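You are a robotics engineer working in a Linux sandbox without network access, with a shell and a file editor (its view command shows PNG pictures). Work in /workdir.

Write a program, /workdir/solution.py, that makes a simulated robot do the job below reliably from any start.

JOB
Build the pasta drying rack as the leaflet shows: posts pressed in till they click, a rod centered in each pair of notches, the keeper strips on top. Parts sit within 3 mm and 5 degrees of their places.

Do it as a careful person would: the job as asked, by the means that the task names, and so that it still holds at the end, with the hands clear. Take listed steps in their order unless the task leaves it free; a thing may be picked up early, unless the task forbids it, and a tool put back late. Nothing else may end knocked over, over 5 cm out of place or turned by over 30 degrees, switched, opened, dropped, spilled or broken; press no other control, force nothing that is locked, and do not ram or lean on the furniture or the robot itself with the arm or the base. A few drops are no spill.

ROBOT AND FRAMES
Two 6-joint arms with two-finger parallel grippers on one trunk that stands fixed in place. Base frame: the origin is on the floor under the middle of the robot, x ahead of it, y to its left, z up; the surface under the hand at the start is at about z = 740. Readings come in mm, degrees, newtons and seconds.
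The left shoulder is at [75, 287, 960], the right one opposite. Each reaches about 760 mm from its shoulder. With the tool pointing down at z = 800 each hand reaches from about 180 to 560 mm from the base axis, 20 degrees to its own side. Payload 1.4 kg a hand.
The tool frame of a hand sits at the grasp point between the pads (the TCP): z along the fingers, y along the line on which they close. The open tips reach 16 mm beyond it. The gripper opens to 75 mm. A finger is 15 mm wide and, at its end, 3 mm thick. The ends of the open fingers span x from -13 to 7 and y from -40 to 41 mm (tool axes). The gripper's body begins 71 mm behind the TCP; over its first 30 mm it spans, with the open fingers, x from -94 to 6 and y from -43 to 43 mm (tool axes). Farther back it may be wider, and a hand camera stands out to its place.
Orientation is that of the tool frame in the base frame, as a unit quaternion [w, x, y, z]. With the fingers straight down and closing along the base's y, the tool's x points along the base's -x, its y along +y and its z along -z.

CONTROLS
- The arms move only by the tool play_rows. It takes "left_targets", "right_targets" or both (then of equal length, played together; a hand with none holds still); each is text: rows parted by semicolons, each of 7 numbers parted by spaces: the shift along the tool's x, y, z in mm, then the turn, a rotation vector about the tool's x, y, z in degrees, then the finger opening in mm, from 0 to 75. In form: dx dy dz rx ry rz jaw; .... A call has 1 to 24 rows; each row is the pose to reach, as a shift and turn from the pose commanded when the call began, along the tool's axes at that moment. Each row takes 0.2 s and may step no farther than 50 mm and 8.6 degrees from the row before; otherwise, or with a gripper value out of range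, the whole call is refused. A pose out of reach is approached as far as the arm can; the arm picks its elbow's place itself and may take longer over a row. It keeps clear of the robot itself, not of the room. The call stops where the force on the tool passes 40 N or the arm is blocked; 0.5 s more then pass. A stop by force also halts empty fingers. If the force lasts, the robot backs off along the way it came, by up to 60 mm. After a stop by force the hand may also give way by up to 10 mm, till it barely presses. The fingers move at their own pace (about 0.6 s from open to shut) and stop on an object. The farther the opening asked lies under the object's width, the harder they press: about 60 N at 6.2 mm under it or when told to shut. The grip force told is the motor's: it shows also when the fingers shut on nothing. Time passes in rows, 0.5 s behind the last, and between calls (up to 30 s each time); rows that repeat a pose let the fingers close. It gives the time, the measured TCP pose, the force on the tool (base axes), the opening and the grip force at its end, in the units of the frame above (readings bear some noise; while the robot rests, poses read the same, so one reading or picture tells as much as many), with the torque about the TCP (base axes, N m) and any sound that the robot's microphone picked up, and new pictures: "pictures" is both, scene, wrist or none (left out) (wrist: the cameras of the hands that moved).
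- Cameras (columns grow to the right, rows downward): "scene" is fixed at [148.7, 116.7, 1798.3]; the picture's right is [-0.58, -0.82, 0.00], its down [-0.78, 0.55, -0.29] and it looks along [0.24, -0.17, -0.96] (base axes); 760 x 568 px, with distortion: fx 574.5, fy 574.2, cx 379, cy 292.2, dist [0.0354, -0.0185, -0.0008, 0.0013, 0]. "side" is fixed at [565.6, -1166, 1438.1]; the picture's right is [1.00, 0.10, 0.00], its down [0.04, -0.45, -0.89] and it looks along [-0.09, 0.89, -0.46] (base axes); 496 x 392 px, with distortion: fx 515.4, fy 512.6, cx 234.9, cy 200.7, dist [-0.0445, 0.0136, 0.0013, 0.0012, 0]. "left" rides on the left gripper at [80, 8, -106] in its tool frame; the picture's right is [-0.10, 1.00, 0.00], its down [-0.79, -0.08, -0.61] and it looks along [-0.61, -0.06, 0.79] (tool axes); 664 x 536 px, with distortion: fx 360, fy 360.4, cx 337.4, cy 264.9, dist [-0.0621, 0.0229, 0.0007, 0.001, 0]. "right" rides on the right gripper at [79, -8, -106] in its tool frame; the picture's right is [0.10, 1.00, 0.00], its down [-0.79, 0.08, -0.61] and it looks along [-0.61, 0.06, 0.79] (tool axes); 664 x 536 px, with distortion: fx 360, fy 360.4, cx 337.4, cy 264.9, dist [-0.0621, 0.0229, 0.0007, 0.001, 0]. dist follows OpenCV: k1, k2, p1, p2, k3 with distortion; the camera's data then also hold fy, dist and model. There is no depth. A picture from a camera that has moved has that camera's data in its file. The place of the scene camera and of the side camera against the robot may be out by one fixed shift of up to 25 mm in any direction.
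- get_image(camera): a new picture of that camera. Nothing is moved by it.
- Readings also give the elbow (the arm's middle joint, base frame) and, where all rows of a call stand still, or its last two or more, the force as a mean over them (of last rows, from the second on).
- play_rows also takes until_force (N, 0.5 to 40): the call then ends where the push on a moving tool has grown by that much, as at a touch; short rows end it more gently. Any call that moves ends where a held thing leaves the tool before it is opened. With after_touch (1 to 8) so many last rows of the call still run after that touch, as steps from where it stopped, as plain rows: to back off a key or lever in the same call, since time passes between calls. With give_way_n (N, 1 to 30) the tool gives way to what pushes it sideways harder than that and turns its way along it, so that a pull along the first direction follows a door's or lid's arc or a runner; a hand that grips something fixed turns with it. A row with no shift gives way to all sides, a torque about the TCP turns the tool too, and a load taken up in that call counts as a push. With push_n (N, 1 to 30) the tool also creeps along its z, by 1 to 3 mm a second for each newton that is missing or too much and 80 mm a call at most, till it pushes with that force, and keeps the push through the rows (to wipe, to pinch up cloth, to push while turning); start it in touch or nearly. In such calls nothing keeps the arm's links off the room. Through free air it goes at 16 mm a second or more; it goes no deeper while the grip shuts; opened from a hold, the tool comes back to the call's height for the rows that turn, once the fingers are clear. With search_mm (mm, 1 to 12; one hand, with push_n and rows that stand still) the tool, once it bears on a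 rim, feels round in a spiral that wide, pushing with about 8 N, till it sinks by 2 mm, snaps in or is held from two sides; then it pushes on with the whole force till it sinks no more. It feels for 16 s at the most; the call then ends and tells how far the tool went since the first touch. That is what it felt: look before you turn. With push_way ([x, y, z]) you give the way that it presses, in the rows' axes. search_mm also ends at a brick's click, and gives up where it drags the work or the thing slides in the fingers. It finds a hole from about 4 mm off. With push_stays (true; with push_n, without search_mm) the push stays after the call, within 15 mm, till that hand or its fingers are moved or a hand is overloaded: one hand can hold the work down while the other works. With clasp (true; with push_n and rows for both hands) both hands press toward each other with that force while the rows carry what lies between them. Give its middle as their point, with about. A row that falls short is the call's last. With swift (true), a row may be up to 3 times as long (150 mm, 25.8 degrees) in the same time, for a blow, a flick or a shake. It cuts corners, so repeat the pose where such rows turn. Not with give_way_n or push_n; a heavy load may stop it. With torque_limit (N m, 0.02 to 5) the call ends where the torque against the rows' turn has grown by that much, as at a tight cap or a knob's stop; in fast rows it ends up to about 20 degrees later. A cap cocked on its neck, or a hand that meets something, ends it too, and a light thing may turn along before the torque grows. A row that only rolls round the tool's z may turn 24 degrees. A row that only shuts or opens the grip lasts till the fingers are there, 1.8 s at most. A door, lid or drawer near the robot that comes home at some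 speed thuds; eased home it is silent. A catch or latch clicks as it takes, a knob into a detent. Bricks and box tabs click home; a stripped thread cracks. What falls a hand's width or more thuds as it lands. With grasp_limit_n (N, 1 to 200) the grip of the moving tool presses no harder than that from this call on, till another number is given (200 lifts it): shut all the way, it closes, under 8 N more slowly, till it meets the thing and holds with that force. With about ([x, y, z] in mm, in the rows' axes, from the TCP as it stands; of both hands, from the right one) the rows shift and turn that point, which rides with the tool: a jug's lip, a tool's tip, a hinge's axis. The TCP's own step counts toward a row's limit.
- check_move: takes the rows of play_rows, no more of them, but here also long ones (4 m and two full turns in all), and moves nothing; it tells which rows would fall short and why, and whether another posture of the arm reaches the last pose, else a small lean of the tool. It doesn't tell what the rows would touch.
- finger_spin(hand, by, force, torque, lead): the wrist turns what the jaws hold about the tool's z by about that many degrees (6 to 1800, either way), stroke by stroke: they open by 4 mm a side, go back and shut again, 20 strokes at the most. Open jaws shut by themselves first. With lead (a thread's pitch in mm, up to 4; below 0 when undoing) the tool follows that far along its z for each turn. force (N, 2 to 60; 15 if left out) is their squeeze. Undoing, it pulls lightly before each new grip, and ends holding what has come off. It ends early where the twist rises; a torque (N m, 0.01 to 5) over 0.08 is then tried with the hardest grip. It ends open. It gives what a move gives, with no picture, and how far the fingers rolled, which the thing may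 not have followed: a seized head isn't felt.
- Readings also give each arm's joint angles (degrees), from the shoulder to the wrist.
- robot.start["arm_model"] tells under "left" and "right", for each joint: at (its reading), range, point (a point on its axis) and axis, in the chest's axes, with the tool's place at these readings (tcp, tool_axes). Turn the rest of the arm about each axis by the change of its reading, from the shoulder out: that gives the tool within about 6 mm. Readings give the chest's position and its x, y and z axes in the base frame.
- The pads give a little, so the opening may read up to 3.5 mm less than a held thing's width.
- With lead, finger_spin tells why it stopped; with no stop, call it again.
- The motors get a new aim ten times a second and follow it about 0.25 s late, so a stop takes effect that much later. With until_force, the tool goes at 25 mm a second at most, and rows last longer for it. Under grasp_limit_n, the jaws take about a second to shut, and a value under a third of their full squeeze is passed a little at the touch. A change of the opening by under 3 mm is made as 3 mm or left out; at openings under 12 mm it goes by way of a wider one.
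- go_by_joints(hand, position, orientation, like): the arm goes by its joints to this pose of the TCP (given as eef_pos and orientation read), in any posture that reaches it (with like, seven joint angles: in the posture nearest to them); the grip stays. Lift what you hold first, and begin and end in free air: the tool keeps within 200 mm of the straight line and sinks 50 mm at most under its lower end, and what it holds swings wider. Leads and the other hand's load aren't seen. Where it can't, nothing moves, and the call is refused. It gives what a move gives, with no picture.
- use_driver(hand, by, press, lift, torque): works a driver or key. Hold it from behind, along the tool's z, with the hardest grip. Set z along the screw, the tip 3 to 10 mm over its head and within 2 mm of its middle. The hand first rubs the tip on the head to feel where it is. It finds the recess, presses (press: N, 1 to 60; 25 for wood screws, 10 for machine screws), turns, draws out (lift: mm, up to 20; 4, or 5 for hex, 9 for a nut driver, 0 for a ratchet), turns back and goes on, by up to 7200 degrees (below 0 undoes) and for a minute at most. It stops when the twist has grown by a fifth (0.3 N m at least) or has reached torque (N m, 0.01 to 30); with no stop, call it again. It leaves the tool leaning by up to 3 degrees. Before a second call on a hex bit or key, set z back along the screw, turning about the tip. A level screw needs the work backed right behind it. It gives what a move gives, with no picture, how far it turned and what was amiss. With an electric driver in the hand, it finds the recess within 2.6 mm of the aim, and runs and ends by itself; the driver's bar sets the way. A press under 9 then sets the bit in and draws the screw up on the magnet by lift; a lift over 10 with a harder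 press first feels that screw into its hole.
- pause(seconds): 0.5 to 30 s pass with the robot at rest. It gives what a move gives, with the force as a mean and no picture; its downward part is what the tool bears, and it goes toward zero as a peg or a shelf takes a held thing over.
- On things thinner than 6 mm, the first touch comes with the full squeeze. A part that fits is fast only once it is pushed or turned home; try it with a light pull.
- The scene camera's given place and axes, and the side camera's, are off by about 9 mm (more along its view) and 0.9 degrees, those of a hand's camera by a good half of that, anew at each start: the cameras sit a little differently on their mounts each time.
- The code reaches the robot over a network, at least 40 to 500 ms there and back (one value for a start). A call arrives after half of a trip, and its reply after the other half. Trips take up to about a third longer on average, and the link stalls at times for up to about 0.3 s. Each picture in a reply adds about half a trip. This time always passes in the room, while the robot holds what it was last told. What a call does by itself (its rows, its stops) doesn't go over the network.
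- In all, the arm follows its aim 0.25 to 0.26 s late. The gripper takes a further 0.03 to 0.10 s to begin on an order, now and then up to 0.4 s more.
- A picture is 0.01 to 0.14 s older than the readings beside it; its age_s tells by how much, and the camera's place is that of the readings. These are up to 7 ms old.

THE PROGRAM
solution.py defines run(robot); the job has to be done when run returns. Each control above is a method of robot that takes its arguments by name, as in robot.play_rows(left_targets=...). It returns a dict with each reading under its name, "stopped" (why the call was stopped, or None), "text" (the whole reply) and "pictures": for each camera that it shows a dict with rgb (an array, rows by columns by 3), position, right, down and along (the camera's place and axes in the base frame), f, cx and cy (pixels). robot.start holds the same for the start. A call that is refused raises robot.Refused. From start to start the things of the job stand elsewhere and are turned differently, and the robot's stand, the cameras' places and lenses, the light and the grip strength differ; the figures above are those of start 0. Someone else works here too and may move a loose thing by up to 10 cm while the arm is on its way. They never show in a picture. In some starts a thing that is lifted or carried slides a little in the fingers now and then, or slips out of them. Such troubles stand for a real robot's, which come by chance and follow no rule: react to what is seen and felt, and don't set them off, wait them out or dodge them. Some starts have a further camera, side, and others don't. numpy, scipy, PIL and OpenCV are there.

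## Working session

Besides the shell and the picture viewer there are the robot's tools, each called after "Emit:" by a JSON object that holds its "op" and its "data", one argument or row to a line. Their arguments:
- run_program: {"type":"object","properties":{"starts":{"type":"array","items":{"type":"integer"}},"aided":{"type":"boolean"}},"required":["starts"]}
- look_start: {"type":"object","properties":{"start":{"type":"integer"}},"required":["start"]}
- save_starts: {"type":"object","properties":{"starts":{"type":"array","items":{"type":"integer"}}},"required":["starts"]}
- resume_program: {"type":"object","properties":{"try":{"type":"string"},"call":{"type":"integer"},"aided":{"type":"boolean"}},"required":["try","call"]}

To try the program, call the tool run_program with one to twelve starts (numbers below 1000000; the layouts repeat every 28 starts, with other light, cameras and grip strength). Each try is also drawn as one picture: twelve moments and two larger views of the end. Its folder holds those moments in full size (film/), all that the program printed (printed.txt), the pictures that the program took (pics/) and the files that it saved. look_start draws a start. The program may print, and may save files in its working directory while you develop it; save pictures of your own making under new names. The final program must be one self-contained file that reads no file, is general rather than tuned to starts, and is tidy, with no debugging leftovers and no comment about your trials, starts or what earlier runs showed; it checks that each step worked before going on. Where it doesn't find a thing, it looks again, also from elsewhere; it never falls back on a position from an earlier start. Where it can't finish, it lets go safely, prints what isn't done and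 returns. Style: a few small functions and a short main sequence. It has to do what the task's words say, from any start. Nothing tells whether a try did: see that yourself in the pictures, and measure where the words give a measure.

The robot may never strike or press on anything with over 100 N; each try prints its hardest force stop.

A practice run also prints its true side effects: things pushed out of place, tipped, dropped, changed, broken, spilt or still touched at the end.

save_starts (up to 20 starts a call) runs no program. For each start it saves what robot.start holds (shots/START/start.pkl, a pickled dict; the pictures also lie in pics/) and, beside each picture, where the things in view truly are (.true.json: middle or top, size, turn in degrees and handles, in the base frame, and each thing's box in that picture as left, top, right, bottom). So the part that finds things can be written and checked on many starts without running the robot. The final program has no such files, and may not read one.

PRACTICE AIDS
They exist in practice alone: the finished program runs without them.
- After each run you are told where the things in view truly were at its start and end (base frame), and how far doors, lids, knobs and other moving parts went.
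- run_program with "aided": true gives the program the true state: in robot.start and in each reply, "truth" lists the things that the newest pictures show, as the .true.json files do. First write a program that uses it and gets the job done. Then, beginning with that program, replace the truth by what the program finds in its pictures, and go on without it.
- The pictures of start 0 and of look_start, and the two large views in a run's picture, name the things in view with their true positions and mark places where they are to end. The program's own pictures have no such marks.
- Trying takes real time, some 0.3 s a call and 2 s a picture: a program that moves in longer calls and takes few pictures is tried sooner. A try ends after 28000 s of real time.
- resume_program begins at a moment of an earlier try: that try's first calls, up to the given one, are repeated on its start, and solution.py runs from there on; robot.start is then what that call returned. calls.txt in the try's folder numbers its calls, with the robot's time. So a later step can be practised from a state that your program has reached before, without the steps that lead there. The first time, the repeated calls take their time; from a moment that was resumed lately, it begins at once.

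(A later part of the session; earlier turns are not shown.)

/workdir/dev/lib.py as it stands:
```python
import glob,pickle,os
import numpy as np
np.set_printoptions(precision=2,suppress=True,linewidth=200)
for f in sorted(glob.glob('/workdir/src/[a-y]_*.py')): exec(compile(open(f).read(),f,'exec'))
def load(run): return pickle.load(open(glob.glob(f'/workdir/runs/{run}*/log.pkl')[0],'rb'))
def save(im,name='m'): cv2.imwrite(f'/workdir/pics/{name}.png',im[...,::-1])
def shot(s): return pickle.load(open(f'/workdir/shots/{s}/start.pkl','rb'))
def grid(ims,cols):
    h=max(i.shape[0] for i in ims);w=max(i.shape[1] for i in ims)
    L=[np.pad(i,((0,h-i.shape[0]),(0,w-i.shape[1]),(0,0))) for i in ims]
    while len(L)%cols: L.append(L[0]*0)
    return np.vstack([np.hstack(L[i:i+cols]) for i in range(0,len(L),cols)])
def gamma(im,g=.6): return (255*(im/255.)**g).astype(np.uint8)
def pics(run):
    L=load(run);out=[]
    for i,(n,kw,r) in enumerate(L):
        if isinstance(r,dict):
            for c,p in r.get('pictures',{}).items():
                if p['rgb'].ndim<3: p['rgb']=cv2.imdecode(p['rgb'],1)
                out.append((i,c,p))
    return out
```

Emit:
{"op": "run_program", "data": {
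  "starts": [100,101,102,103,104,105,106,107,108,109,110,111]
}}

```text
start 100: the program ran to its end; ended at 1218 s after 723 calls; force stops 0; side effects: none; picture: runs/020_start100/film.png
truly, at the start (base frame, mm): pasta rack base middle [418.0, 155.0, 753.0], turned -101.0 degrees; notched rail middle [265.0, 143.0, 751.0], turned -92.0 degrees; keeper strip middle [371.0, -76.0, 746.0], turned -3.0 degrees; notched rail middle [206.0, 218.0, 751.0], turned -89.0 degrees; keeper strip middle [389.0, -144.0, 746.0], turned -2.0 degrees; drying rod middle [298.0, 467.0, 758.0], turned -64.0 degrees; drying rod middle [330.0, 482.0, 758.0], turned -64.0 degrees; drying rod middle [361.0, 497.0, 758.0], turned -64.0 degrees; drying rod middle [393.0, 512.0, 758.0], turned -64.0 degrees; drying rod middle [422.0, 526.0, 758.0], turned -64.0 degrees; drying rod middle [456.0, 543.0, 758.0], turned -64.0 degrees; drying rod middle [488.0, 558.0, 758.0], turned -64.0 degrees; drying rod middle [517.0, 572.0, 758.0], turned -64.0 degrees; drying rod middle [551.0, 588.0, 758.0], turned -64.0 degrees; rack post middle [270.0, -250.0, 872.0], turned -82.0 degrees; rack post middle [339.0, -239.0, 872.0], turned -81.0 degrees
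truly, at the end (base frame, mm): pasta rack base middle [343.0, 153.0, 753.0], turned -92.0 degrees; notched rail middle [404.0, 151.0, 968.0], turned -92.0 degrees; keeper strip middle [405.0, 151.0, 985.0], turned -92.0 degrees; notched rail middle [281.0, 154.0, 968.0], turned -92.0 degrees; keeper strip middle [281.0, 155.0, 985.0], turned 89.0 degrees; drying rod middle [339.0, 57.0, 972.0], turned 178.0 degrees; drying rod middle [341.0, 25.0, 972.0], turned 178.0 degrees; drying rod middle [342.0, 89.0, 972.0], turned 178.0 degrees; drying rod middle [341.0, 120.0, 973.0], turned 179.0 degrees; drying rod middle [343.0, 152.0, 972.0], turned 178.0 degrees; drying rod middle [344.0, 185.0, 972.0], turned 178.0 degrees; drying rod middle [346.0, 216.0, 972.0], turned 178.0 degrees; drying rod middle [346.0, 249.0, 973.0], turned 178.0 degrees; drying rod middle [348.0, 280.0, 972.0], turned 178.0 degrees; rack post middle [285.0, 314.0, 875.0], turned -21.0 degrees; rack post middle [409.0, 311.0, 875.0], turned 8.0 degrees
The rack is built. | troubles 0 real 1775 cpu 183

start 101: the program ran to its end; ended at 851 s after 349 calls; force stops 0; side effects: none; picture: runs/020_start101/film.png
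truly, at the start (base frame, mm): pasta rack base middle [367.0, 14.0, 753.0], turned -92.0 degrees; notched rail middle [242.0, -16.0, 751.0], turned -88.0 degrees; keeper strip middle [439.0, -237.0, 746.0], turned 1.0 degrees; notched rail middle [177.0, 22.0, 751.0], turned -86.0 degrees; keeper strip middle [387.0, -289.0, 746.0], turned -1.0 degrees; drying rod middle [206.0, 376.0, 758.0], turned -97.0 degrees; drying rod middle [241.0, 372.0, 758.0], turned -97.0 degrees; drying rod middle [275.0, 367.0, 758.0], turned -97.0 degrees; drying rod middle [310.0, 363.0, 758.0], turned -97.0 degrees; drying rod middle [342.0, 359.0, 758.0], turned -97.0 degrees; drying rod middle [380.0, 354.0, 758.0], turned -97.0 degrees; drying rod middle [414.0, 349.0, 758.0], turned -97.0 degrees; drying rod middle [447.0, 345.0, 758.0], turned -97.0 degrees; drying rod middle [484.0, 340.0, 758.0], turned -97.0 degrees; rack post middle [283.0, -374.0, 872.0], turned -86.0 degrees; rack post middle [353.0, -370.0, 872.0], turned -86.0 degrees
truly, at the end (base frame, mm): pasta rack base middle [367.0, 14.0, 753.0], turned -92.0 degrees; notched rail middle [429.0, 11.0, 968.0], turned -92.0 degrees; keeper strip middle [439.0, -237.0, 746.0], turned 1.0 degrees; notched rail middle [177.0, 22.0, 751.0], turned -86.0 degrees; keeper strip middle [387.0, -289.0, 746.0], turned -1.0 degrees; drying rod middle [206.0, 376.0, 758.0], turned -97.0 degrees; drying rod middle [241.0, 372.0, 758.0], turned -97.0 degrees; drying rod middle [275.0, 367.0, 758.0], turned -97.0 degrees; drying rod middle [310.0, 363.0, 758.0], turned -97.0 degrees; drying rod middle [342.0, 359.0, 758.0], turned -97.0 degrees; drying rod middle [380.0, 354.0, 758.0], turned -97.0 degrees; drying rod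 middle [414.0, 349.0, 758.0], turned -97.0 degrees; drying rod middle [447.0, 345.0, 758.0], turned -97.0 degrees; drying rod middle [484.0, 340.0, 758.0], turned -97.0 degrees; rack post middle [423.0, -148.0, 875.0], turned -53.0 degrees; rack post middle [311.0, 177.0, 875.0], turned -12.0 degrees
Not done: 1 rails to place, 9 rods to place, 2 strips to place | troubles 6 real 1206 cpu 269

start 102: the program ran to its end; ended at 1351 s after 800 calls; force stops 0; side effects: none; picture: runs/020_start102/film.png
truly, at the start (base frame, mm): pasta rack base middle [616.0, -8.0, 753.0], turned -91.0 degrees; notched rail middle [407.0, -3.0, 751.0], turned -92.0 degrees; keeper strip middle [480.0, -56.0, 746.0], turned 85.0 degrees; notched rail middle [331.0, -25.0, 751.0], turned -94.0 degrees; keeper strip middle [497.0, -282.0, 746.0], turned -6.0 degrees; drying rod middle [351.0, 385.0, 758.0], turned -107.0 degrees; drying rod middle [385.0, 374.0, 758.0], turned -107.0 degrees; drying rod middle [418.0, 364.0, 758.0], turned -107.0 degrees; drying rod middle [452.0, 354.0, 758.0], turned -107.0 degrees; drying rod middle [483.0, 344.0, 758.0], turned -107.0 degrees; drying rod middle [519.0, 333.0, 758.0], turned -107.0 degrees; drying rod middle [552.0, 323.0, 758.0], turned -107.0 degrees; drying rod middle [583.0, 313.0, 758.0], turned -107.0 degrees; drying rod middle [619.0, 302.0, 758.0], turned -107.0 degrees; rack post middle [349.0, -387.0, 872.0], turned -102.0 degrees; rack post middle [417.0, -401.0, 872.0], turned -102.0 degrees
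truly, at the end (base frame, mm): pasta rack base middle [389.0, -3.0, 753.0], turned -91.0 degrees; notched rail middle [451.0, -5.0, 968.0], turned -91.0 degrees; keeper strip middle [451.0, -5.0, 985.0], turned 88.0 degrees; notched rail middle [327.0, -3.0, 968.0], turned -91.0 degrees; keeper strip middle [326.0, -1.0, 985.0], turned 89.0 degrees; drying rod middle [390.0, -4.0, 972.0], turned 178.0 degrees; drying rod middle [387.0, -68.0, 972.0], turned 179.0 degrees; drying rod middle [388.0, -132.0, 972.0], turned 179.0 degrees; drying rod middle [386.0, -100.0, 972.0], turned 179.0 degrees; drying rod middle [388.0, -36.0, 972.0], turned 179.0 degrees; drying rod middle [389.0, 28.0, 972.0], turned 179.0 degrees; drying rod middle [390.0, 60.0, 972.0], turned 179.0 degrees; drying rod middle [392.0, 92.0, 972.0], turned 179.0 degrees; drying rod middle [391.0, 124.0, 973.0], turned 179.0 degrees; rack post middle [447.0, -165.0, 875.0], turned -71.0 degrees; rack post middle [323.0, -162.0, 875.0], turned -73.0 degrees
The rack is built. | troubles 1 real 2078 cpu 195

start 103: the program ran to its end; ended at 1399 s after 767 calls; force stops 0; side effects: none; picture: runs/020_start103/film.png
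truly, at the start (base frame, mm): pasta rack base middle [526.0, -47.0, 753.0], turned -95.0 degrees; notched rail middle [323.0, -66.0, 751.0], turned -94.0 degrees; keeper strip middle [462.0, -285.0, 746.0], turned -1.0 degrees; notched rail middle [266.0, 56.0, 751.0], turned -89.0 degrees; keeper strip middle [497.0, -330.0, 746.0], turned 2.0 degrees; drying rod middle [325.0, 360.0, 758.0], turned -97.0 degrees; drying rod middle [360.0, 356.0, 758.0], turned -97.0 degrees; drying rod middle [395.0, 352.0, 758.0], turned -97.0 degrees; drying rod middle [430.0, 348.0, 758.0], turned -97.0 degrees; drying rod middle [462.0, 344.0, 758.0], turned -97.0 degrees; drying rod middle [499.0, 340.0, 758.0], turned -97.0 degrees; drying rod middle [534.0, 336.0, 758.0], turned -97.0 degrees; drying rod middle [566.0, 332.0, 758.0], turned -97.0 degrees; drying rod middle [603.0, 327.0, 758.0], turned -97.0 degrees; rack post middle [373.0, -466.0, 872.0], turned -85.0 degrees; rack post middle [443.0, -459.0, 872.0], turned -85.0 degrees
truly, at the end (base frame, mm): pasta rack base middle [356.0, -37.0, 753.0], turned -90.0 degrees; notched rail middle [418.0, -38.0, 968.0], turned -90.0 degrees; keeper strip middle [294.0, -37.0, 985.0], turned 90.0 degrees; notched rail middle [295.0, -38.0, 968.0], turned -90.0 degrees; keeper strip middle [418.0, -37.0, 985.0], turned 90.0 degrees; drying rod middle [355.0, -38.0, 972.0], turned 180.0 degrees; drying rod middle [357.0, -134.0, 972.0], turned 180.0 degrees; drying rod middle [356.0, -166.0, 972.0], turned 180.0 degrees; drying rod middle [357.0, -102.0, 972.0], turned 180.0 degrees; drying rod middle [357.0, -70.0, 972.0], turned 180.0 degrees; drying rod middle [356.0, -6.0, 973.0], turned 180.0 degrees; drying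 rod middle [357.0, 26.0, 973.0], turned 180.0 degrees; drying rod middle [356.0, 58.0, 972.0], turned 180.0 degrees; drying rod middle [356.0, 90.0, 973.0], turned 180.0 degrees; rack post middle [418.0, 123.0, 875.0], turned 0.0 degrees; rack post middle [294.0, -198.0, 875.0], turned -42.0 degrees
The rack is built. | troubles 1 real 2038 cpu 188

start 104: the program ran to its end; ended at 1361 s after 747 calls; force stops 0; side effects: none; picture: runs/020_start104/film.png
truly, at the start (base frame, mm): pasta rack base middle [467.0, 36.0, 753.0], turned -91.0 degrees; notched rail middle [321.0, 66.0, 751.0], turned -89.0 degrees; keeper strip middle [563.0, -227.0, 746.0], turned 178.0 degrees; notched rail middle [253.0, -29.0, 751.0], turned -82.0 degrees; keeper strip middle [441.0, -280.0, 746.0], turned 0.0 degrees; drying rod middle [334.0, 413.0, 758.0], turned -98.0 degrees; drying rod middle [369.0, 408.0, 758.0], turned -98.0 degrees; drying rod middle [404.0, 403.0, 758.0], turned -98.0 degrees; drying rod middle [438.0, 398.0, 758.0], turned -98.0 degrees; drying rod middle [471.0, 394.0, 758.0], turned -98.0 degrees; drying rod middle [508.0, 388.0, 758.0], turned -98.0 degrees; drying rod middle [542.0, 383.0, 758.0], turned -98.0 degrees; drying rod middle [574.0, 379.0, 758.0], turned -98.0 degrees; drying rod middle [611.0, 373.0, 758.0], turned -98.0 degrees; rack post middle [302.0, -415.0, 872.0], turned -75.0 degrees; rack post middle [369.0, -396.0, 872.0], turned -75.0 degrees
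truly, at the end (base frame, mm): pasta rack base middle [346.0, 34.0, 753.0], turned -91.0 degrees; notched rail middle [285.0, 35.0, 968.0], turned -90.0 degrees; keeper strip middle [408.0, 34.0, 985.0], turned -90.0 degrees; notched rail middle [408.0, 34.0, 968.0], turned -90.0 degrees; keeper strip middle [285.0, 35.0, 985.0], turned 90.0 degrees; drying rod middle [347.0, 2.0, 972.0], turned 180.0 degrees; drying rod middle [347.0, -62.0, 972.0], turned 180.0 degrees; drying rod middle [347.0, -94.0, 972.0], turned 179.0 degrees; drying rod middle [346.0, -29.0, 972.0], turned 179.0 degrees; drying rod middle [348.0, 34.0, 972.0], turned 180.0 degrees; drying rod middle [347.0, 66.0, 972.0], turned 179.0 degrees; drying rod middle [349.0, 99.0, 972.0], turned 180.0 degrees; drying rod middle [349.0, 130.0, 972.0], turned 180.0 degrees; drying rod middle [348.0, 163.0, 973.0], turned 180.0 degrees; rack post middle [407.0, -126.0, 875.0], turned -22.0 degrees; rack post middle [410.0, 194.0, 875.0], turned 29.0 degrees
The rack is built. | troubles 0 real 1972 cpu 165

start 105: the program ran to its end; ended at 1233 s after 736 calls; force stops 0; side effects: none; picture: runs/020_start105/film.png
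truly, at the start (base frame, mm): pasta rack base middle [525.0, -24.0, 753.0], turned -90.0 degrees; notched rail middle [361.0, -67.0, 751.0], turned -97.0 degrees; keeper strip middle [477.0, -280.0, 746.0], turned 1.0 degrees; notched rail middle [292.0, -56.0, 751.0], turned -92.0 degrees; keeper strip middle [519.0, -330.0, 746.0], turned 2.0 degrees; drying rod middle [344.0, 276.0, 758.0], turned -65.0 degrees; drying rod middle [376.0, 291.0, 758.0], turned -65.0 degrees; drying rod middle [408.0, 305.0, 758.0], turned -65.0 degrees; drying rod middle [439.0, 320.0, 758.0], turned -65.0 degrees; drying rod middle [469.0, 333.0, 758.0], turned -65.0 degrees; drying rod middle [503.0, 349.0, 758.0], turned -65.0 degrees; drying rod middle [535.0, 363.0, 758.0], turned -65.0 degrees; drying rod middle [565.0, 377.0, 758.0], turned -65.0 degrees; drying rod middle [599.0, 392.0, 758.0], turned -65.0 degrees; rack post middle [311.0, -416.0, 872.0], turned -119.0 degrees; rack post middle [372.0, -451.0, 872.0], turned -119.0 degrees
truly, at the end (base frame, mm): pasta rack base middle [357.0, -26.0, 753.0], turned -90.0 degrees; notched rail middle [419.0, -26.0, 968.0], turned -90.0 degrees; keeper strip middle [294.0, -25.0, 985.0], turned 90.0 degrees; notched rail middle [295.0, -26.0, 968.0], turned -90.0 degrees; keeper strip middle [419.0, -25.0, 985.0], turned 90.0 degrees; drying rod middle [358.0, -25.0, 972.0], turned 0.0 degrees; drying rod middle [358.0, -122.0, 972.0], turned 0.0 degrees; drying rod middle [358.0, -154.0, 972.0], turned 0.0 degrees; drying rod middle [358.0, -90.0, 972.0], turned 0.0 degrees; drying rod middle [359.0, -58.0, 972.0], turned 0.0 degrees; drying rod middle [358.0, 6.0, 972.0], turned 0.0 degrees; drying rod middle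 [358.0, 38.0, 973.0], turned 0.0 degrees; drying rod middle [358.0, 71.0, 972.0], turned 0.0 degrees; drying rod middle [357.0, 103.0, 972.0], turned 0.0 degrees; rack post middle [419.0, -186.0, 875.0], turned -70.0 degrees; rack post middle [295.0, -186.0, 875.0], turned -69.0 degrees
Not done: 1 rods to place | troubles 0 real 1742 cpu 189

start 106: the program ran to its end; ended at 1655 s after 778 calls; force stops 0; side effects: pr rail1 on the floor; picture: runs/020_start106/film.png
truly, at the start (base frame, mm): pasta rack base middle [479.0, 139.0, 753.0], turned -90.0 degrees; notched rail middle [356.0, 108.0, 751.0], turned -89.0 degrees; keeper strip middle [483.0, -124.0, 746.0], turned -3.0 degrees; notched rail middle [291.0, 100.0, 751.0], turned -97.0 degrees; keeper strip middle [449.0, -184.0, 746.0], turned 4.0 degrees; drying rod middle [283.0, 482.0, 758.0], turned -88.0 degrees; drying rod middle [318.0, 483.0, 758.0], turned -88.0 degrees; drying rod middle [353.0, 484.0, 758.0], turned -88.0 degrees; drying rod middle [388.0, 485.0, 758.0], turned -88.0 degrees; drying rod middle [420.0, 486.0, 758.0], turned -88.0 degrees; drying rod middle [458.0, 487.0, 758.0], turned -88.0 degrees; drying rod middle [492.0, 488.0, 758.0], turned -88.0 degrees; drying rod middle [525.0, 489.0, 758.0], turned -88.0 degrees; drying rod middle [562.0, 490.0, 758.0], turned -88.0 degrees; rack post middle [448.0, -260.0, 872.0], turned -96.0 degrees; rack post middle [517.0, -268.0, 872.0], turned -96.0 degrees
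truly, at the end (base frame, mm): pasta rack base middle [353.0, 140.0, 753.0], turned -89.0 degrees; notched rail middle [415.0, 141.0, 968.0], turned -90.0 degrees; keeper strip middle [483.0, -124.0, 746.0], turned -3.0 degrees; notched rail middle [44.0, 373.0, 36.0], turned 62.0 degrees; keeper strip middle [449.0, -184.0, 746.0], turned 4.0 degrees; drying rod middle [282.0, 484.0, 758.0], turned -87.0 degrees; drying rod middle [318.0, 483.0, 758.0], turned -88.0 degrees; drying rod middle [353.0, 484.0, 758.0], turned -88.0 degrees; drying rod middle [388.0, 485.0, 758.0], turned -88.0 degrees; drying rod middle [420.0, 486.0, 758.0], turned -88.0 degrees; drying rod middle [458.0, 487.0, 758.0], turned -88.0 degrees; drying rod middle [493.0, 488.0, 758.0], turned -88.0 degrees; drying rod middle [525.0, 489.0, 758.0], turned -88.0 degrees; drying rod middle [563.0, 490.0, 758.0], turned -88.0 degrees; rack post middle [290.0, 299.0, 875.0], turned -65.0 degrees; rack post middle [292.0, -21.0, 875.0], turned -60.0 degrees
Not done: 1 rails to place, 9 rods to place, 2 strips to place | troubles 9 real 2595 cpu 409

start 107: the program ran to its end; ended at 1249 s after 749 calls; force stops 0; side effects: none; picture: runs/020_start107/film.png
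truly, at the start (base frame, mm): pasta rack base middle [461.0, 135.0, 753.0], turned 90.0 degrees; notched rail middle [296.0, 167.0, 751.0], turned -90.0 degrees; keeper strip middle [426.0, -74.0, 746.0], turned 0.0 degrees; notched rail middle [235.0, 163.0, 751.0], turned -92.0 degrees; keeper strip middle [597.0, -283.0, 746.0], turned -4.0 degrees; drying rod middle [248.0, 479.0, 758.0], turned -92.0 degrees; drying rod middle [283.0, 478.0, 758.0], turned -92.0 degrees; drying rod middle [318.0, 476.0, 758.0], turned -92.0 degrees; drying rod middle [353.0, 475.0, 758.0], turned -92.0 degrees; drying rod middle [386.0, 474.0, 758.0], turned -92.0 degrees; drying rod middle [423.0, 473.0, 758.0], turned -92.0 degrees; drying rod middle [458.0, 472.0, 758.0], turned -92.0 degrees; drying rod middle [490.0, 471.0, 758.0], turned -92.0 degrees; drying rod middle [528.0, 470.0, 758.0], turned -92.0 degrees; rack post middle [400.0, -203.0, 872.0], turned -80.0 degrees; rack post middle [469.0, -190.0, 872.0], turned -80.0 degrees
truly, at the end (base frame, mm): pasta rack base middle [349.0, 154.0, 753.0], turned 90.0 degrees; notched rail middle [410.0, 153.0, 968.0], turned -90.0 degrees; keeper strip middle [287.0, 154.0, 985.0], turned 90.0 degrees; notched rail middle [287.0, 153.0, 968.0], turned -90.0 degrees; keeper strip middle [411.0, 154.0, 985.0], turned 90.0 degrees; drying rod middle [349.0, 281.0, 973.0], turned 180.0 degrees; drying rod middle [349.0, 217.0, 973.0], turned 180.0 degrees; drying rod middle [349.0, 89.0, 972.0], turned -180.0 degrees; drying rod middle [348.0, 25.0, 972.0], turned 180.0 degrees; drying rod middle [348.0, 57.0, 972.0], turned 180.0 degrees; drying rod middle [349.0, 249.0, 973.0], turned 180.0 degrees; drying rod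 middle [349.0, 121.0, 972.0], turned 180.0 degrees; drying rod middle [349.0, 153.0, 973.0], turned 180.0 degrees; drying rod middle [349.0, 185.0, 972.0], turned 180.0 degrees; rack post middle [287.0, 314.0, 875.0], turned -54.0 degrees; rack post middle [287.0, -6.0, 875.0], turned -51.0 degrees
The rack is built. | troubles 0 real 1819 cpu 171

start 108: the program ran to its end; ended at 1512 s after 767 calls; force stops 0; side effects: none; picture: runs/020_start108/film.png
truly, at the start (base frame, mm): pasta rack base middle [463.0, 156.0, 753.0], turned -81.0 degrees; notched rail middle [293.0, 164.0, 751.0], turned -88.0 degrees; keeper strip middle [439.0, -71.0, 746.0], turned 0.0 degrees; notched rail middle [236.0, 180.0, 751.0], turned -88.0 degrees; keeper strip middle [401.0, -114.0, 746.0], turned -1.0 degrees; drying rod middle [305.0, 484.0, 758.0], turned -90.0 degrees; drying rod middle [340.0, 484.0, 758.0], turned -90.0 degrees; drying rod middle [375.0, 484.0, 758.0], turned -90.0 degrees; drying rod middle [410.0, 484.0, 758.0], turned -90.0 degrees; drying rod middle [443.0, 484.0, 758.0], turned -90.0 degrees; drying rod middle [480.0, 483.0, 758.0], turned -90.0 degrees; drying rod middle [515.0, 483.0, 758.0], turned -90.0 degrees; drying rod middle [548.0, 483.0, 758.0], turned -90.0 degrees; drying rod middle [585.0, 483.0, 758.0], turned -90.0 degrees; rack post middle [386.0, -223.0, 872.0], turned -108.0 degrees; rack post middle [453.0, -244.0, 872.0], turned -108.0 degrees
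truly, at the end (base frame, mm): pasta rack base middle [343.0, 167.0, 753.0], turned -91.0 degrees; notched rail middle [405.0, 166.0, 968.0], turned -91.0 degrees; keeper strip middle [405.0, 167.0, 985.0], turned 89.0 degrees; notched rail middle [281.0, 169.0, 968.0], turned -91.0 degrees; keeper strip middle [281.0, 168.0, 985.0], turned 89.0 degrees; drying rod middle [343.0, 199.0, 972.0], turned 179.0 degrees; drying rod middle [340.0, 40.0, 972.0], turned 179.0 degrees; drying rod middle [343.0, 167.0, 972.0], turned 179.0 degrees; drying rod middle [345.0, 295.0, 973.0], turned 179.0 degrees; drying rod middle [342.0, 71.0, 972.0], turned 179.0 degrees; drying rod middle [342.0, 103.0, 972.0], turned 179.0 degrees; drying rod middle [342.0, 136.0, 972.0], turned 179.0 degrees; drying rod middle [343.0, 232.0, 972.0], turned 179.0 degrees; drying rod middle [345.0, 263.0, 972.0], turned 179.0 degrees; rack post middle [284.0, 328.0, 875.0], turned -88.0 degrees; rack post middle [278.0, 8.0, 875.0], turned -91.0 degrees
The rack is built. | troubles 0 real 2197 cpu 175

start 109: the program ran to its end; ended at 1315 s after 754 calls; force stops 0; side effects: none; picture: runs/020_start109/film.png
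truly, at the start (base frame, mm): pasta rack base middle [462.0, 159.0, 753.0], turned -83.0 degrees; notched rail middle [281.0, 216.0, 751.0], turned -91.0 degrees; keeper strip middle [440.0, -81.0, 746.0], turned 0.0 degrees; notched rail middle [227.0, 267.0, 751.0], turned -90.0 degrees; keeper strip middle [422.0, -332.0, 746.0], turned 171.0 degrees; drying rod middle [321.0, 538.0, 758.0], turned -93.0 degrees; drying rod middle [356.0, 536.0, 758.0], turned -93.0 degrees; drying rod middle [391.0, 534.0, 758.0], turned -93.0 degrees; drying rod middle [425.0, 532.0, 758.0], turned -93.0 degrees; drying rod middle [458.0, 530.0, 758.0], turned -93.0 degrees; drying rod middle [495.0, 528.0, 758.0], turned -93.0 degrees; drying rod middle [530.0, 526.0, 758.0], turned -93.0 degrees; drying rod middle [563.0, 524.0, 758.0], turned -93.0 degrees; drying rod middle [600.0, 522.0, 758.0], turned -93.0 degrees; rack post middle [433.0, -223.0, 872.0], turned -83.0 degrees; rack post middle [502.0, -214.0, 872.0], turned -83.0 degrees
truly, at the end (base frame, mm): pasta rack base middle [348.0, 156.0, 753.0], turned -89.0 degrees; notched rail middle [409.0, 158.0, 968.0], turned -89.0 degrees; keeper strip middle [410.0, 157.0, 985.0], turned -89.0 degrees; notched rail middle [285.0, 155.0, 968.0], turned -89.0 degrees; keeper strip middle [286.0, 155.0, 985.0], turned -89.0 degrees; drying rod middle [349.0, 92.0, 973.0], turned -179.0 degrees; drying rod middle [350.0, 29.0, 972.0], turned -179.0 degrees; drying rod middle [349.0, 60.0, 973.0], turned -179.0 degrees; drying rod middle [348.0, 124.0, 973.0], turned -179.0 degrees; drying rod middle [347.0, 156.0, 972.0], turned -179.0 degrees; drying rod middle [347.0, 188.0, 972.0], turned -179.0 degrees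; drying rod middle [345.0, 220.0, 972.0], turned -179.0 degrees; drying rod middle [346.0, 253.0, 972.0], turned -179.0 degrees; drying rod middle [344.0, 284.0, 972.0], turned -179.0 degrees; rack post middle [283.0, 315.0, 875.0], turned -74.0 degrees; rack post middle [289.0, -5.0, 875.0], turned -59.0 degrees
The rack is built. | troubles 0 real 1980 cpu 223

start 110: the program ran to its end; ended at 1173 s after 745 calls; force stops 0; side effects: none; picture: runs/020_start110/film.png
truly, at the start (base frame, mm): pasta rack base middle [498.0, 52.0, 753.0], turned -86.0 degrees; notched rail middle [350.0, 94.0, 751.0], turned -87.0 degrees; keeper strip middle [499.0, -178.0, 746.0], turned -5.0 degrees; notched rail middle [286.0, 60.0, 751.0], turned -93.0 degrees; keeper strip middle [573.0, -410.0, 746.0], turned 3.0 degrees; drying rod middle [309.0, 481.0, 758.0], turned -105.0 degrees; drying rod middle [343.0, 472.0, 758.0], turned -105.0 degrees; drying rod middle [377.0, 463.0, 758.0], turned -105.0 degrees; drying rod middle [410.0, 454.0, 758.0], turned -105.0 degrees; drying rod middle [442.0, 445.0, 758.0], turned -105.0 degrees; drying rod middle [478.0, 435.0, 758.0], turned -105.0 degrees; drying rod middle [512.0, 426.0, 758.0], turned -105.0 degrees; drying rod middle [543.0, 418.0, 758.0], turned -105.0 degrees; drying rod middle [579.0, 408.0, 758.0], turned -105.0 degrees; rack post middle [300.0, -269.0, 872.0], turned -105.0 degrees; rack post middle [367.0, -287.0, 872.0], turned -105.0 degrees
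truly, at the end (base frame, mm): pasta rack base middle [345.0, 79.0, 753.0], turned -92.0 degrees; notched rail middle [407.0, 78.0, 968.0], turned -92.0 degrees; keeper strip middle [283.0, 80.0, 985.0], turned 88.0 degrees; notched rail middle [283.0, 82.0, 968.0], turned -92.0 degrees; keeper strip middle [407.0, 77.0, 985.0], turned 88.0 degrees; drying rod middle [347.0, 143.0, 973.0], turned 178.0 degrees; drying rod middle [346.0, 79.0, 973.0], turned 178.0 degrees; drying rod middle [344.0, -16.0, 972.0], turned 179.0 degrees; drying rod middle [343.0, -48.0, 972.0], turned 178.0 degrees; drying rod middle [345.0, 16.0, 972.0], turned 178.0 degrees; drying rod middle [345.0, 47.0, 973.0], turned 178.0 degrees; drying rod middle [346.0, 111.0, 973.0], turned 178.0 degrees; drying rod middle [349.0, 176.0, 972.0], turned 179.0 degrees; drying rod middle [349.0, 208.0, 972.0], turned 178.0 degrees; rack post middle [288.0, 241.0, 875.0], turned -34.0 degrees; rack post middle [403.0, -82.0, 875.0], turned -82.0 degrees
The rack is built. | troubles 0 real 1746 cpu 176

start 111: the program ran to its end; ended at 1480 s after 720 calls; force stops 0; side effects: none; picture: runs/020_start111/film.png
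truly, at the start (base frame, mm): pasta rack base middle [481.0, 24.0, 753.0], turned -92.0 degrees; notched rail middle [350.0, 53.0, 751.0], turned -91.0 degrees; keeper strip middle [495.0, -232.0, 746.0], turned 0.0 degrees; notched rail middle [302.0, 28.0, 751.0], turned -91.0 degrees; keeper strip middle [457.0, -282.0, 746.0], turned 3.0 degrees; drying rod middle [312.0, 359.0, 758.0], turned -91.0 degrees; drying rod middle [347.0, 359.0, 758.0], turned -91.0 degrees; drying rod middle [382.0, 358.0, 758.0], turned -91.0 degrees; drying rod middle [417.0, 358.0, 758.0], turned -91.0 degrees; drying rod middle [450.0, 357.0, 758.0], turned -91.0 degrees; drying rod middle [487.0, 357.0, 758.0], turned -91.0 degrees; drying rod middle [522.0, 356.0, 758.0], turned -91.0 degrees; drying rod middle [555.0, 356.0, 758.0], turned -91.0 degrees; drying rod middle [592.0, 355.0, 758.0], turned -91.0 degrees; rack post middle [428.0, -443.0, 872.0], turned -69.0 degrees; rack post middle [493.0, -417.0, 872.0], turned -69.0 degrees
truly, at the end (base frame, mm): pasta rack base middle [351.0, 24.0, 753.0], turned -92.0 degrees; notched rail middle [413.0, 22.0, 968.0], turned -92.0 degrees; keeper strip middle [413.0, 23.0, 985.0], turned 88.0 degrees; notched rail middle [289.0, 25.0, 968.0], turned -92.0 degrees; keeper strip middle [289.0, 26.0, 985.0], turned 88.0 degrees; drying rod middle [351.0, 23.0, 972.0], turned 179.0 degrees; drying rod middle [349.0, -73.0, 972.0], turned 178.0 degrees; drying rod middle [347.0, -105.0, 972.0], turned 178.0 degrees; drying rod middle [351.0, -8.0, 972.0], turned 178.0 degrees; drying rod middle [349.0, -41.0, 972.0], turned 178.0 degrees; drying rod middle [352.0, 55.0, 973.0], turned 178.0 degrees; drying rod middle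 [354.0, 87.0, 972.0], turned 178.0 degrees; drying rod middle [355.0, 119.0, 972.0], turned 179.0 degrees; drying rod middle [356.0, 152.0, 973.0], turned 178.0 degrees; rack post middle [285.0, -134.0, 875.0], turned -22.0 degrees; rack post middle [418.0, 182.0, 875.0], turned 18.0 degrees
The rack is built. | troubles 0 real 2096 cpu 171
```

```bash
cd /workdir/runs; ls 020_start101; for s in 101 106; do echo == $s; grep -v "^\[[0-9]* [0-9]*\]  " 020_start$s/dev.txt | cut -c1-200; done; echo == 105; tail -30 020_start105/dev.txt | cut -c1-200
```

```text
calls.txt
dev.txt
film
film.png
log.pkl
pics
printed.txt
solution.py
== 101
[30 87] fill post [160.  62.] right 1.8 [175.   0.   0.] [-0.77  0.   -0.64] t 87.4
[70 141] fill post [-160.   62.] right 1.1 [175.   0.   0.] [-0.87  0.   -0.5 ] t 141.3
[112 219] press left 11.7 45.28536241307353 [-0.97 -0.26  0.  ]
[131 255] press right 11.5 42.555838355053396 [-0.94  0.12 -0.32]
[144 278] berth [367.45  22.16] [367.45  22.16] 88.48059384192537 88.48059384192537 1.545398797762591 1.545398797762591 [ 140. -580.  842.  611.]
[144 278] fill post [160. -62.] right 2.6 [175.   0.   0.] [-0.64  0.   -0.77] t 278.1
[176 323] fill post [-160.  -62.] right 1.3 [175.   0.   0.] [-0.87  0.   -0.5 ] t 322.8
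[214 388] press right 14.8 31.339956119332857 [-0.94  0.   -0.34]
[233 424] press left 14.2 32.480888411878446 [-0.94 -0.32 -0.12]
[249 450] fill rail [  0. -62.] left 4.7 [-8.28  0.    9.2 ] [-0.64  0.   -0.77] t 450.1
[281 503] aside rail left 12.7 [347.77 436.48 775.08] 2.1 [16.   -2.78 18.37] [ 0.    0.17 -0.98]
[286 526] fill: a rail is not where it was
[293 552] aside rail left 13.9 [343.08 401.64 775.09] 3.4 [-16.    -2.78  18.37] [ 0.    0.17 -0.98]
[297 579] fill: a rail is not where it was
[304 607] aside rail left 15.3 [346.9  436.36 775.09] 4.6 [16.   -2.78 18.37] [ 0.    0.17 -0.98]
[308 636] fill: a rail is not where it was
[314 661] aside rail right 16.1 [212.49 -27.59 751.  ] 6.0 [16.   -2.78 18.37] [ 0.    0.17 -0.98]
[320 703] fill: a rail is not where it was
[326 727] aside rail left 17.5 [341.99 400.89 775.09] 6.6 [16.   -2.78 18.37] [ 0.    0.17 -0.98]
[330 755] fill: a rail is not where it was
[337 781] aside rail left 17.9 [329.27 296.54 775.09] 9.1 [16.   -2.78 18.37] [ 0.    0.17 -0.98]
[341 805] fill: a rail is not where it was
[349 851] Not done: 1 rails to place, 9 rods to place, 2 strips to place
== 106
[32 86] fill post [160.  62.] left 4.7 [175.   0.   0.] [-0.42  0.   -0.91] t 86.2
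[61 126] fill post [-160.   62.] right 1.1 [175.   0.   0.] [-0.87  0.   -0.5 ] t 126.3
[97 180] press right 16.5 27.680999545230826 [-0.91  0.14 -0.4 ]
[117 216] press left 12.8 36.221370163547846 [-0.94  0.17 -0.3 ]
[134 246] berth [476.45 137.53] [350.   137.53] 89.876906079233 89.876906079233 2.356959256219712 23.001830915475736 [ 236. -487.  932.  707.]
[134 246] aside rail right 0.6 [ 549.58 -401.97  751.  ] 1.9 [-19.48   0.     9.57] [ 0.34  0.   -0.94]
[145 269] bring_base_near: a move ended early: stopped in row 5 (right hand): the held thing left the tool; the commanded pose is now the measured one
[174 383] berth [476.21 136.52] [365.   136.52] 90.07897890074949 90.07897890074949 8.175063078663987 22.950655639212666 [ 236. -487.  932.  707.]
[174 383] aside rail right 0.6 [ 545.23 -403.94  751.  ] 2.0 [-19.48   0.     9.57] [ 0.34  0.   -0.94]
[196 428] aside rail left 22.4 [527.86 643.31 751.  ] 3.9 [48.    8.   18.69] [ 0.   -0.5  -0.87]
[209 453] bring_base_near: out of the left arm's reach
[231 516] berth [476.14 136.9 ] [350.  136.9] 90.09638133654403 90.09638133654403 2.3465976181586115 22.935631066003737 [ 236. -487.  932.  707.]
[231 516] pull [(np.float64(3.5), array([50.,  0.,  0.]), array([-0.57,  0.81,  0.14])), (np.float64(4.0), array([50.,  0.,  0.]), array([-0.5 ,  0.66, -0.56]))]
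[271 580] pulled [-0.07 -0.41  0.04 -0.06 -0.04  0.68]
[271 580] fill post [160. -62.] right 5.0 [175.   0.   0.] [-0.34  0.   -0.94] t 580.3
[406 819] fill: a post does not go in
[406 819] fill post [160. -62.] right 1.5 [176.65  -0.12  -0.07] [-0.37  0.   -0.93] t 819.4
[428 849] fill post [-160.  -62.] right 2.3 [175.   0.   0.] [-0.64  0.   -0.77] t 849.3
[468 921] press right 16.5 27.665849817380817 [-0.91  0.07 -0.42]
[491 961] press left 12.8 36.69062981736462 [-0.94 -0.32 -0.12]
[505 981] fill rail [  0. -62.] right 6.0 [-56.77   0.     8.77] [ 0.71  0.   -0.71] t 980.8
[536 1026] fill rail [ 0. 62.] left 3.0 [-9.35  0.    9.5 ] [-0.57  0.   -0.82] t 1025.7
[542 1044] fill: a rail is not where it was
[577 1144] fill: no way to bring a rail to its place
[608 1220] fill: no way to bring a rail to its place
[642 1316] fill: no way to bring a rail to its place
[676 1403] fill: no way to bring a rail to its place
[713 1504] fill: no way to bring a rail to its place
[778 1655] Not done: 1 rails to place, 9 rods to place, 2 strips to place
== 105
[716 1198]   in hand [-10.42   0.06  14.63] [ 0.57  0.   -0.82] 20.9
[719 1204]   over [ 0.56 23.8 ] [0.1  0.08 0.  ]
[720 1206]   down 11 [ 0.91 11.93] [3.7 1.  0.8]
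[721 1207]   down -1.5 [0.52 1.01] [3.7 1.9 2. ]
[724 1207]   refit 0 strip [ 258. 2071.] [ 211. 1779.]
[724 1207]   in hand [-10.43   0.06  14.74] [ 0.57  0.   -0.82] 20.9
[729 1212]   refit 0 strip [ 323. 2451.] [ 243. 2049.]
[729 1212]   sits strip 0.68 0.3 True
[729 1212]   watch left 140 8.6
[731 1218]   watch right 166 7.4
[733 1221]   sits strip 0.71 0.23 True
[733 1221]   sits strip 0.73 0.22 True
[733 1221]   sits post 0.26 0.25 True
[733 1221]   sits post 0.14 0.27 True
[733 1221]   sits post 0.18 0.4 True
[733 1221]   sits post 0.13 0.23 True
[733 1221]   sits rail 0.66 0.19 True
[733 1221]   sits strip 0.71 0.23 True
[733 1221]   sits rail 0.83 0.29 True
[733 1221]   sits strip 0.73 0.22 True
[733 1221]   sits rod 0.76 -0.06 True
[733 1221]   sits rod 1.16 -0.14 True
[733 1221]   sits rod 1.12 -0.04 True
[733 1221]   sits rod 1.34 0.11 True
[733 1221]   sits rod 1.04 -0.08 True
[733 1221]   sits rod 1.14 0.05 True
[733 1221]   sits rod 1.12 -0.11 True
[733 1221]   sits rod 0.93 -0.14 True
[733 1221]   sits rod 2.27 -0.15 True
[736 1233] Not done: 1 rods to place
```

View /workdir/runs/020_start101/film.png

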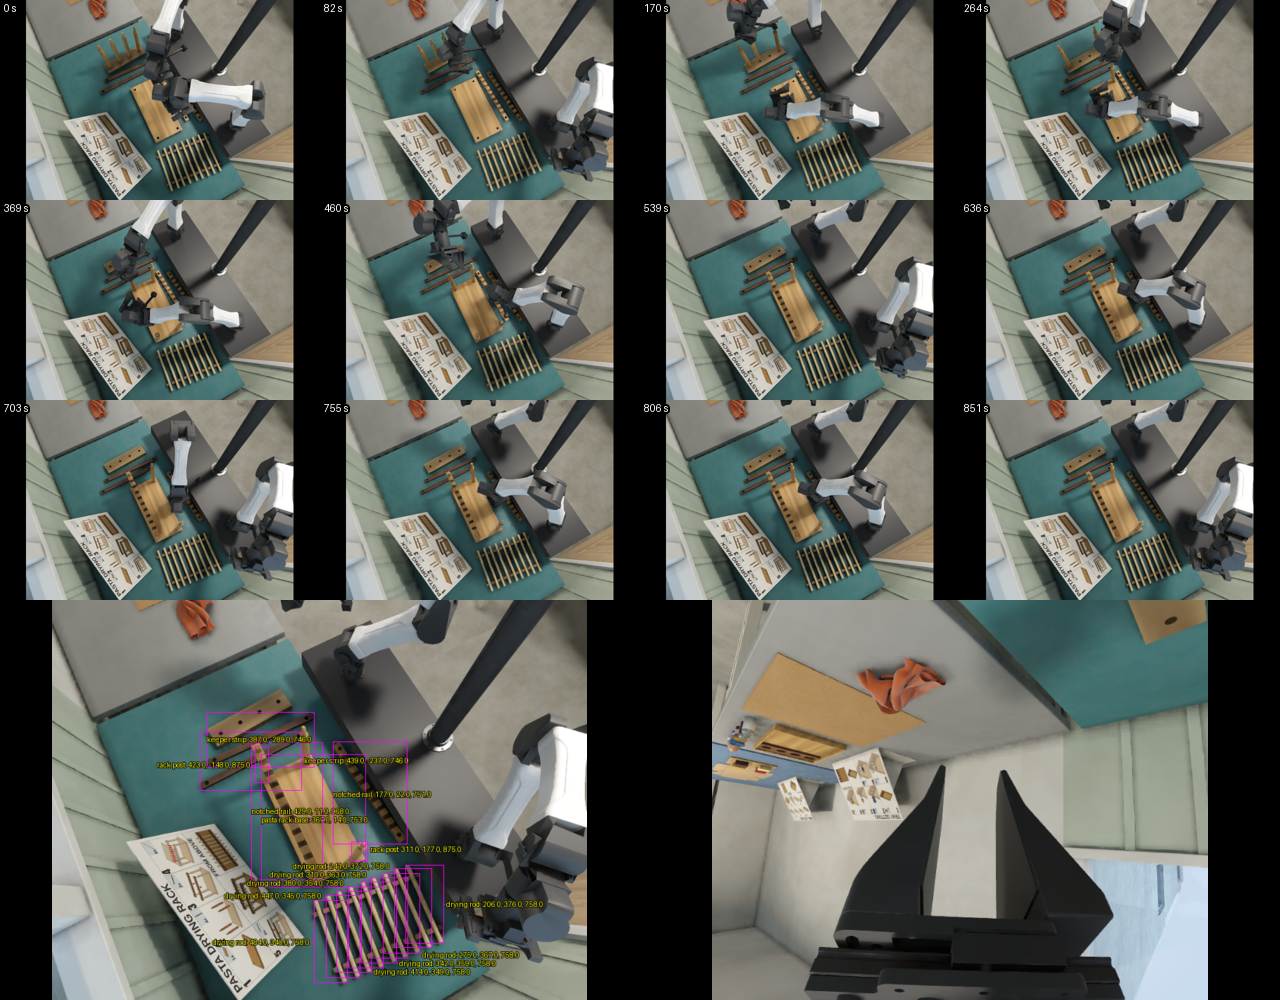

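```bash
cd /workdir/runs; sed -n '/^\[281/,/^\[297/p' 020_start101/dev.txt | cut -c1-200 | head -60; cat ../dev/show.py
```

```text
[281 503]   refit 0 rail [425. 385.] [402. 372.]
[281 503]   sits rail 0.78 0.29 True
[281 503] aside rail left 12.7 [347.77 436.48 775.08] 2.1 [16.   -2.78 18.37] [ 0.    0.17 -0.98]
[286 526]   refit 0 rail [170. 493.] [ 63. 445.]
[286 526]   refit 1 rail [174. 493.] [ 67. 445.]
[286 526]   refit 2 rail [178. 492.] [ 67. 445.]
[286 526]   refit 3 rail [178. 492.] [ 66. 445.]
[286 526] fill: a rail is not where it was
[290 538]    peak 1.48 [423.06  -4.35 760.  ] 88
[290 538]    peak 1.22 [430.31  31.42 984.7 ] 88
[290 538]    peak 1.99 [176.79  27.4  760.  ] 94
[290 538]    fit rail 113 0.98
[290 538]    fit rail 128 0.81
[290 538]    fit rail 124 0.8
[290 538]    fit rail 109 0.89
[290 538]    fit rail 113 0.98
[290 538]   watch left 610 13.4
[293 552]   refit 0 rail [443. 533.] [418. 502.]
[293 552]   refit 1 rail [406. 533.] [305. 502.]
[293 552]   refit 2 rail [402. 533.] [301. 503.]
[293 552]   refit 3 rail [327. 533.] [296. 503.]
[293 552]   refit 4 rail [443. 533.] [418. 502.]
[293 552]   refit 5 rail [406. 533.] [305. 502.]
[293 552]   refit 6 rail [402. 533.] [301. 503.]
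[293 552]   refit 7 rail [327. 533.] [296. 503.]
[293 552]   examined rail True 326 303 [175.43  28.31 751.2 ] [-0.07  1.    0.  ] [ 0. -0.  1.]
[293 552]   sits post 0.03 0.44 True
[293 552]   sits post 0.22 0.63 True
[293 552]   sits post 0.14 0.32 True
[293 552]   sits post 0.23 0.11 True
[293 552]   sits rail 0.86 0.2 True
[293 552] aside rail left 13.9 [343.08 401.64 775.09] 3.4 [-16.    -2.78  18.37] [ 0.    0.17 -0.98]
[297 579]   refit 0 rail [188. 509.] [ 57. 459.]
"""show.py run i j k ... : overlays of the fits for the pictures of these calls"""
from lib import *
import replay,sys
want=[int(a) for a in sys.argv[2:]];ims={}
def hook(m,v,i,t):
    for k in want:
        if np.array_equal(v.picture['rgb'][::50,::50],P[k]):
            im=replay.overlay(m,v);im=cv2.resize(im,(664,536),interpolation=cv2.INTER_AREA);cv2.putText(im,str(k),(5,25),0,.8,(255,255,0),2);ims[k]=im
P={i:p['rgb'][::50,::50] for i,c,p in pics(sys.argv[1]) if i in want}
replay.go(sys.argv[1],max(want)+4,hook)
for i,c,p in pics(sys.argv[1]):
    if i in want and i not in ims: ims[i]=cv2.resize(gamma(p['rgb'],.75),(664,536))
im=grid([ims[k] for k in want],3 if len(want)>4 else 2);save(im)
```

```bash
cd /workdir/runs; sed -n '/^\[134 246\] berth/,/^\[231 516\] berth/p' 020_start106/dev.txt | cut -c1-200 | grep -v "   peak\|   fit" | head -90; echo; sed -n '/^\[536/,/^\[577/p' 020_start106/dev.txt | cut -c1-200 | grep -v "   peak\|   fit" | head -50
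```

```text
[134 246] berth [476.45 137.53] [350.   137.53] 89.876906079233 89.876906079233 2.356959256219712 23.001830915475736 [ 236. -487.  932.  707.]
[134 246] aside rail right 0.6 [ 549.58 -401.97  751.  ] 1.9 [-19.48   0.     9.57] [ 0.34  0.   -0.94]
[138 259]   refit 0 rail [280. 257.] [271. 247.]
[142 266]   grasp miss [ 1.81  1.82  1.32 -0.24  0.25  0.2 ]
[143 267]   shut [ 0.84  1.12  1.38 -0.13  0.09  0.16] 21.4
[145 269] bring_base_near: a move ended early: stopped in row 5 (right hand): the held thing left the tool; the commanded pose is now the measured one
[149 281]   gone rod 57 4
[149 281]   gone rod 58 5
[150 281]   watch left 723 16.1
[153 294]   refit 0 rail [257. 418.] [241. 392.]
[153 294]   refit 1 rail [253. 418.] [221. 392.]
[153 294]   refit 2 rail [240. 418.] [196. 392.]
[153 294]   refit 3 rail [317. 418.] [309. 392.]
[153 294]   refit 4 rail [257. 418.] [241. 392.]
[153 294]   refit 5 rail [253. 418.] [220. 392.]
[153 294]   refit 6 rail [240. 418.] [196. 392.]
[153 294]   refit 7 rail [317. 418.] [310. 392.]
[153 294]   examined rail True 183 182 [349.99 101.12 750.98] [-0.03  1.    0.  ] [-0.02 -0.    1.  ]
[153 294]   watch left 158 15.2
[155 313]   refit 0 rod [133. 443.] [ 79. 411.]
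[155 313]   refit 1 rod [131. 443.] [ 78. 411.]
[155 313]   examined rod True 66 34 [356.    31.22 760.37] [-0.02  1.   -0.07] [-0.    0.07  1.  ]
[155 313]   watch left 528 15.1
[157 320]   refit 0 rod [149. 372.] [ 52. 354.]
[157 320]   realigned -44 2
[157 320]   refit 1 rod [157. 372.] [ 66. 353.]
[157 320]   examined rod False 106 34 [343.58 122.36 760.41] [-0.03  1.   -0.05] [-0.    0.05  1.  ]
[157 320]   watch left 201 15.1
[159 327]   refit 0 rod [170. 438.] [ 88. 420.]
[159 327]   refit 1 rod [170. 438.] [ 88. 420.]
[159 327]   examined rod False 109 52 [352.76 170.31 761.55] [-0.02  1.   -0.01] [-0.    0.01  1.  ]
[159 327]   watch left 49 4.4
[161 333]   sits post 0.23 0.32 True
[161 333]   sits post 0.27 0.25 True
[163 339]   gone rod 57 5
[163 339]   gone rod 58 6
[164 339]   watch left 495 16.1
[167 352]   refit 0 rod [120. 414.] [101. 393.]
[167 352]   refit 1 rod [120. 414.] [101. 393.]
[167 352]   examined rod True 66 66 [349.23  27.46 737.66] [-0.04  1.    0.01] [-0.   -0.01  1.  ]
[167 352]   watch left 974 15.2
[169 362]   refit 0 rod [144. 380.] [ 56. 365.]
[169 362]   refit 1 rod [144. 380.] [ 52. 365.]
[169 362]   examined rod False 106 22 [342.08 169.66 761.47] [-0.03  1.    0.06] [ 0.   -0.06  1.  ]
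[169 362]   watch left 329 15.1
[171 370]   refit 0 rod [209. 486.] [102. 459.]
[171 370]   refit 1 rod [195. 486.] [ 94. 459.]
[171 370]   examined rod False 148 66 [350.7  169.47 765.74] [-0.01  1.   -0.05] [-0.    0.05  1.  ]
[171 370]   watch left 138 4.5
[174 383]    pale 1.000613596392586
[174 383] berth [476.21 136.52] [365.   136.52] 90.07897890074949 90.07897890074949 8.175063078663987 22.950655639212666 [ 236. -487.  932.  707.]
[174 383] aside rail right 0.6 [ 545.23 -403.94  751.  ] 2.0 [-19.48   0.     9.57] [ 0.34  0.   -0.94]
[178 395]   refit 0 rail [286. 276.] [276. 265.]
[181 400]   grasp miss [ 0.17 -1.39 -0.2   0.34 -0.13  0.17]
[182 402]   shut [ 0.08 -1.1  -0.07  0.36 -0.08  0.12] 21.6
[185 404]   refit 0 rail [155. 281.] [151. 252.]
[185 404]   in hand [-20.07   0.01   9.35] [ 0.34 -0.   -0.94] 21.6
[190 420]   refit 0 rail [207. 192.] [205. 182.]
[190 420]   in hand [-19.34   0.     9.03] [ 0.34 -0.01 -0.94] 21.4
[196 428]   refit 0 rail [353. 192.] [343. 181.]
[196 428] aside rail left 22.4 [527.86 643.31 751.  ] 3.9 [48.    8.   18.69] [ 0.   -0.5  -0.87]
[201 442]   refit 0 rail [357. 431.] [357. 399.]
[205 450]   grasp miss [ 1.81 -0.06 -1.79  0.05  0.56 -0.04]
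[206 451]   shut [ 1.75 -0.01 -1.7   0.06  0.53  0.05] 18.2
[209 453]   refit 0 rail [287. 438.] [199. 420.]
[209 453]   refit 1 rail [288. 438.] [209. 420.]
[209 453]   refit 2 rail [288. 438.] [209. 419.]
[209 453]   refit 3 rail [278. 438.] [257. 419.]
[209 453]   in hand [48.    2.67 21.75] [-0.   -0.14 -0.99] 18.2
[209 453] bring_base_near: out of the left arm's reach
[209 453]   sits post 0.22 0.27 True
[209 453]   sits post 0.32 0.2 True
[212 465]   gone rod 66 0
[213 465]   watch right 398 5.0
[215 475]   watch right 89 4.6
[217 480]   watch right 149 4.1
[219 486]   watch right 225 4.5
[222 494]   watch right 277 4.6
[224 499]   watch right 237 4.4
[226 503]   watch right 61 4.4
[229 510]   watch right 14 4.6
[231 516]    pale 1.2994552363077398
[231 516] berth [476.14 136.9 ] [350.  136.9] 90.09638133654403 90.09638133654403 2.3465976181586115 22.935631066003737 [ 236. -487.  932.  707.]

[536 1026]   refit 0 rail [570. 447.] [471. 406.]
[536 1026]   sits rail 0.41 0.47 True
[536 1026] fill rail [ 0. 62.] left 3.0 [-9.35  0.    9.5 ] [-0.57  0.   -0.82] t 1025.7
[536 1026]   watch right 175 9.0
[542 1044]   refit 0 rail [397. 476.] [ 15. 433.]
[542 1044]   refit 1 rail [397. 475.] [ 22. 433.]
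[542 1044]   realigned -12 3
[542 1044]   refit 2 rail [412. 480.] [ 20. 435.]
[542 1044]   refit 3 rail [413. 475.] [ 17. 430.]
[542 1044] fill: a rail is not where it was
[546 1064]   gone rod 58 8
[546 1064]   gone rod 57 5
[547 1064]   watch left 714 16.1
[549 1076]   refit 0 rod [114. 490.] [ 25. 446.]
[549 1076]   refit 1 rod [114. 490.] [ 25. 446.]
[549 1076]   examined rod False 91 2 [461.48 278.96 756.51] [-0.05  0.99  0.11] [ 0.   -0.11  0.99]
[549 1076]   watch left 54 5.1
[552 1086]    pale 1.153004891881595
[552 1086]    pale 1.0587536210165105
[552 1086]   watch right 517 4.9
[554 1093]   watch left 155 4.7
[556 1097]   watch right 308 4.4
[558 1100]   watch left 102 4.9
[561 1109]   watch right 101 4.3
[563 1112]   watch left 18 5.1
[567 1125]   watch right 302 4.2
[569 1128]   watch left 220 4.3
[571 1132]   watch right 226 4.6
[573 1134]   watch left 204 4.9
[575 1139]   watch right 44 5.1
```

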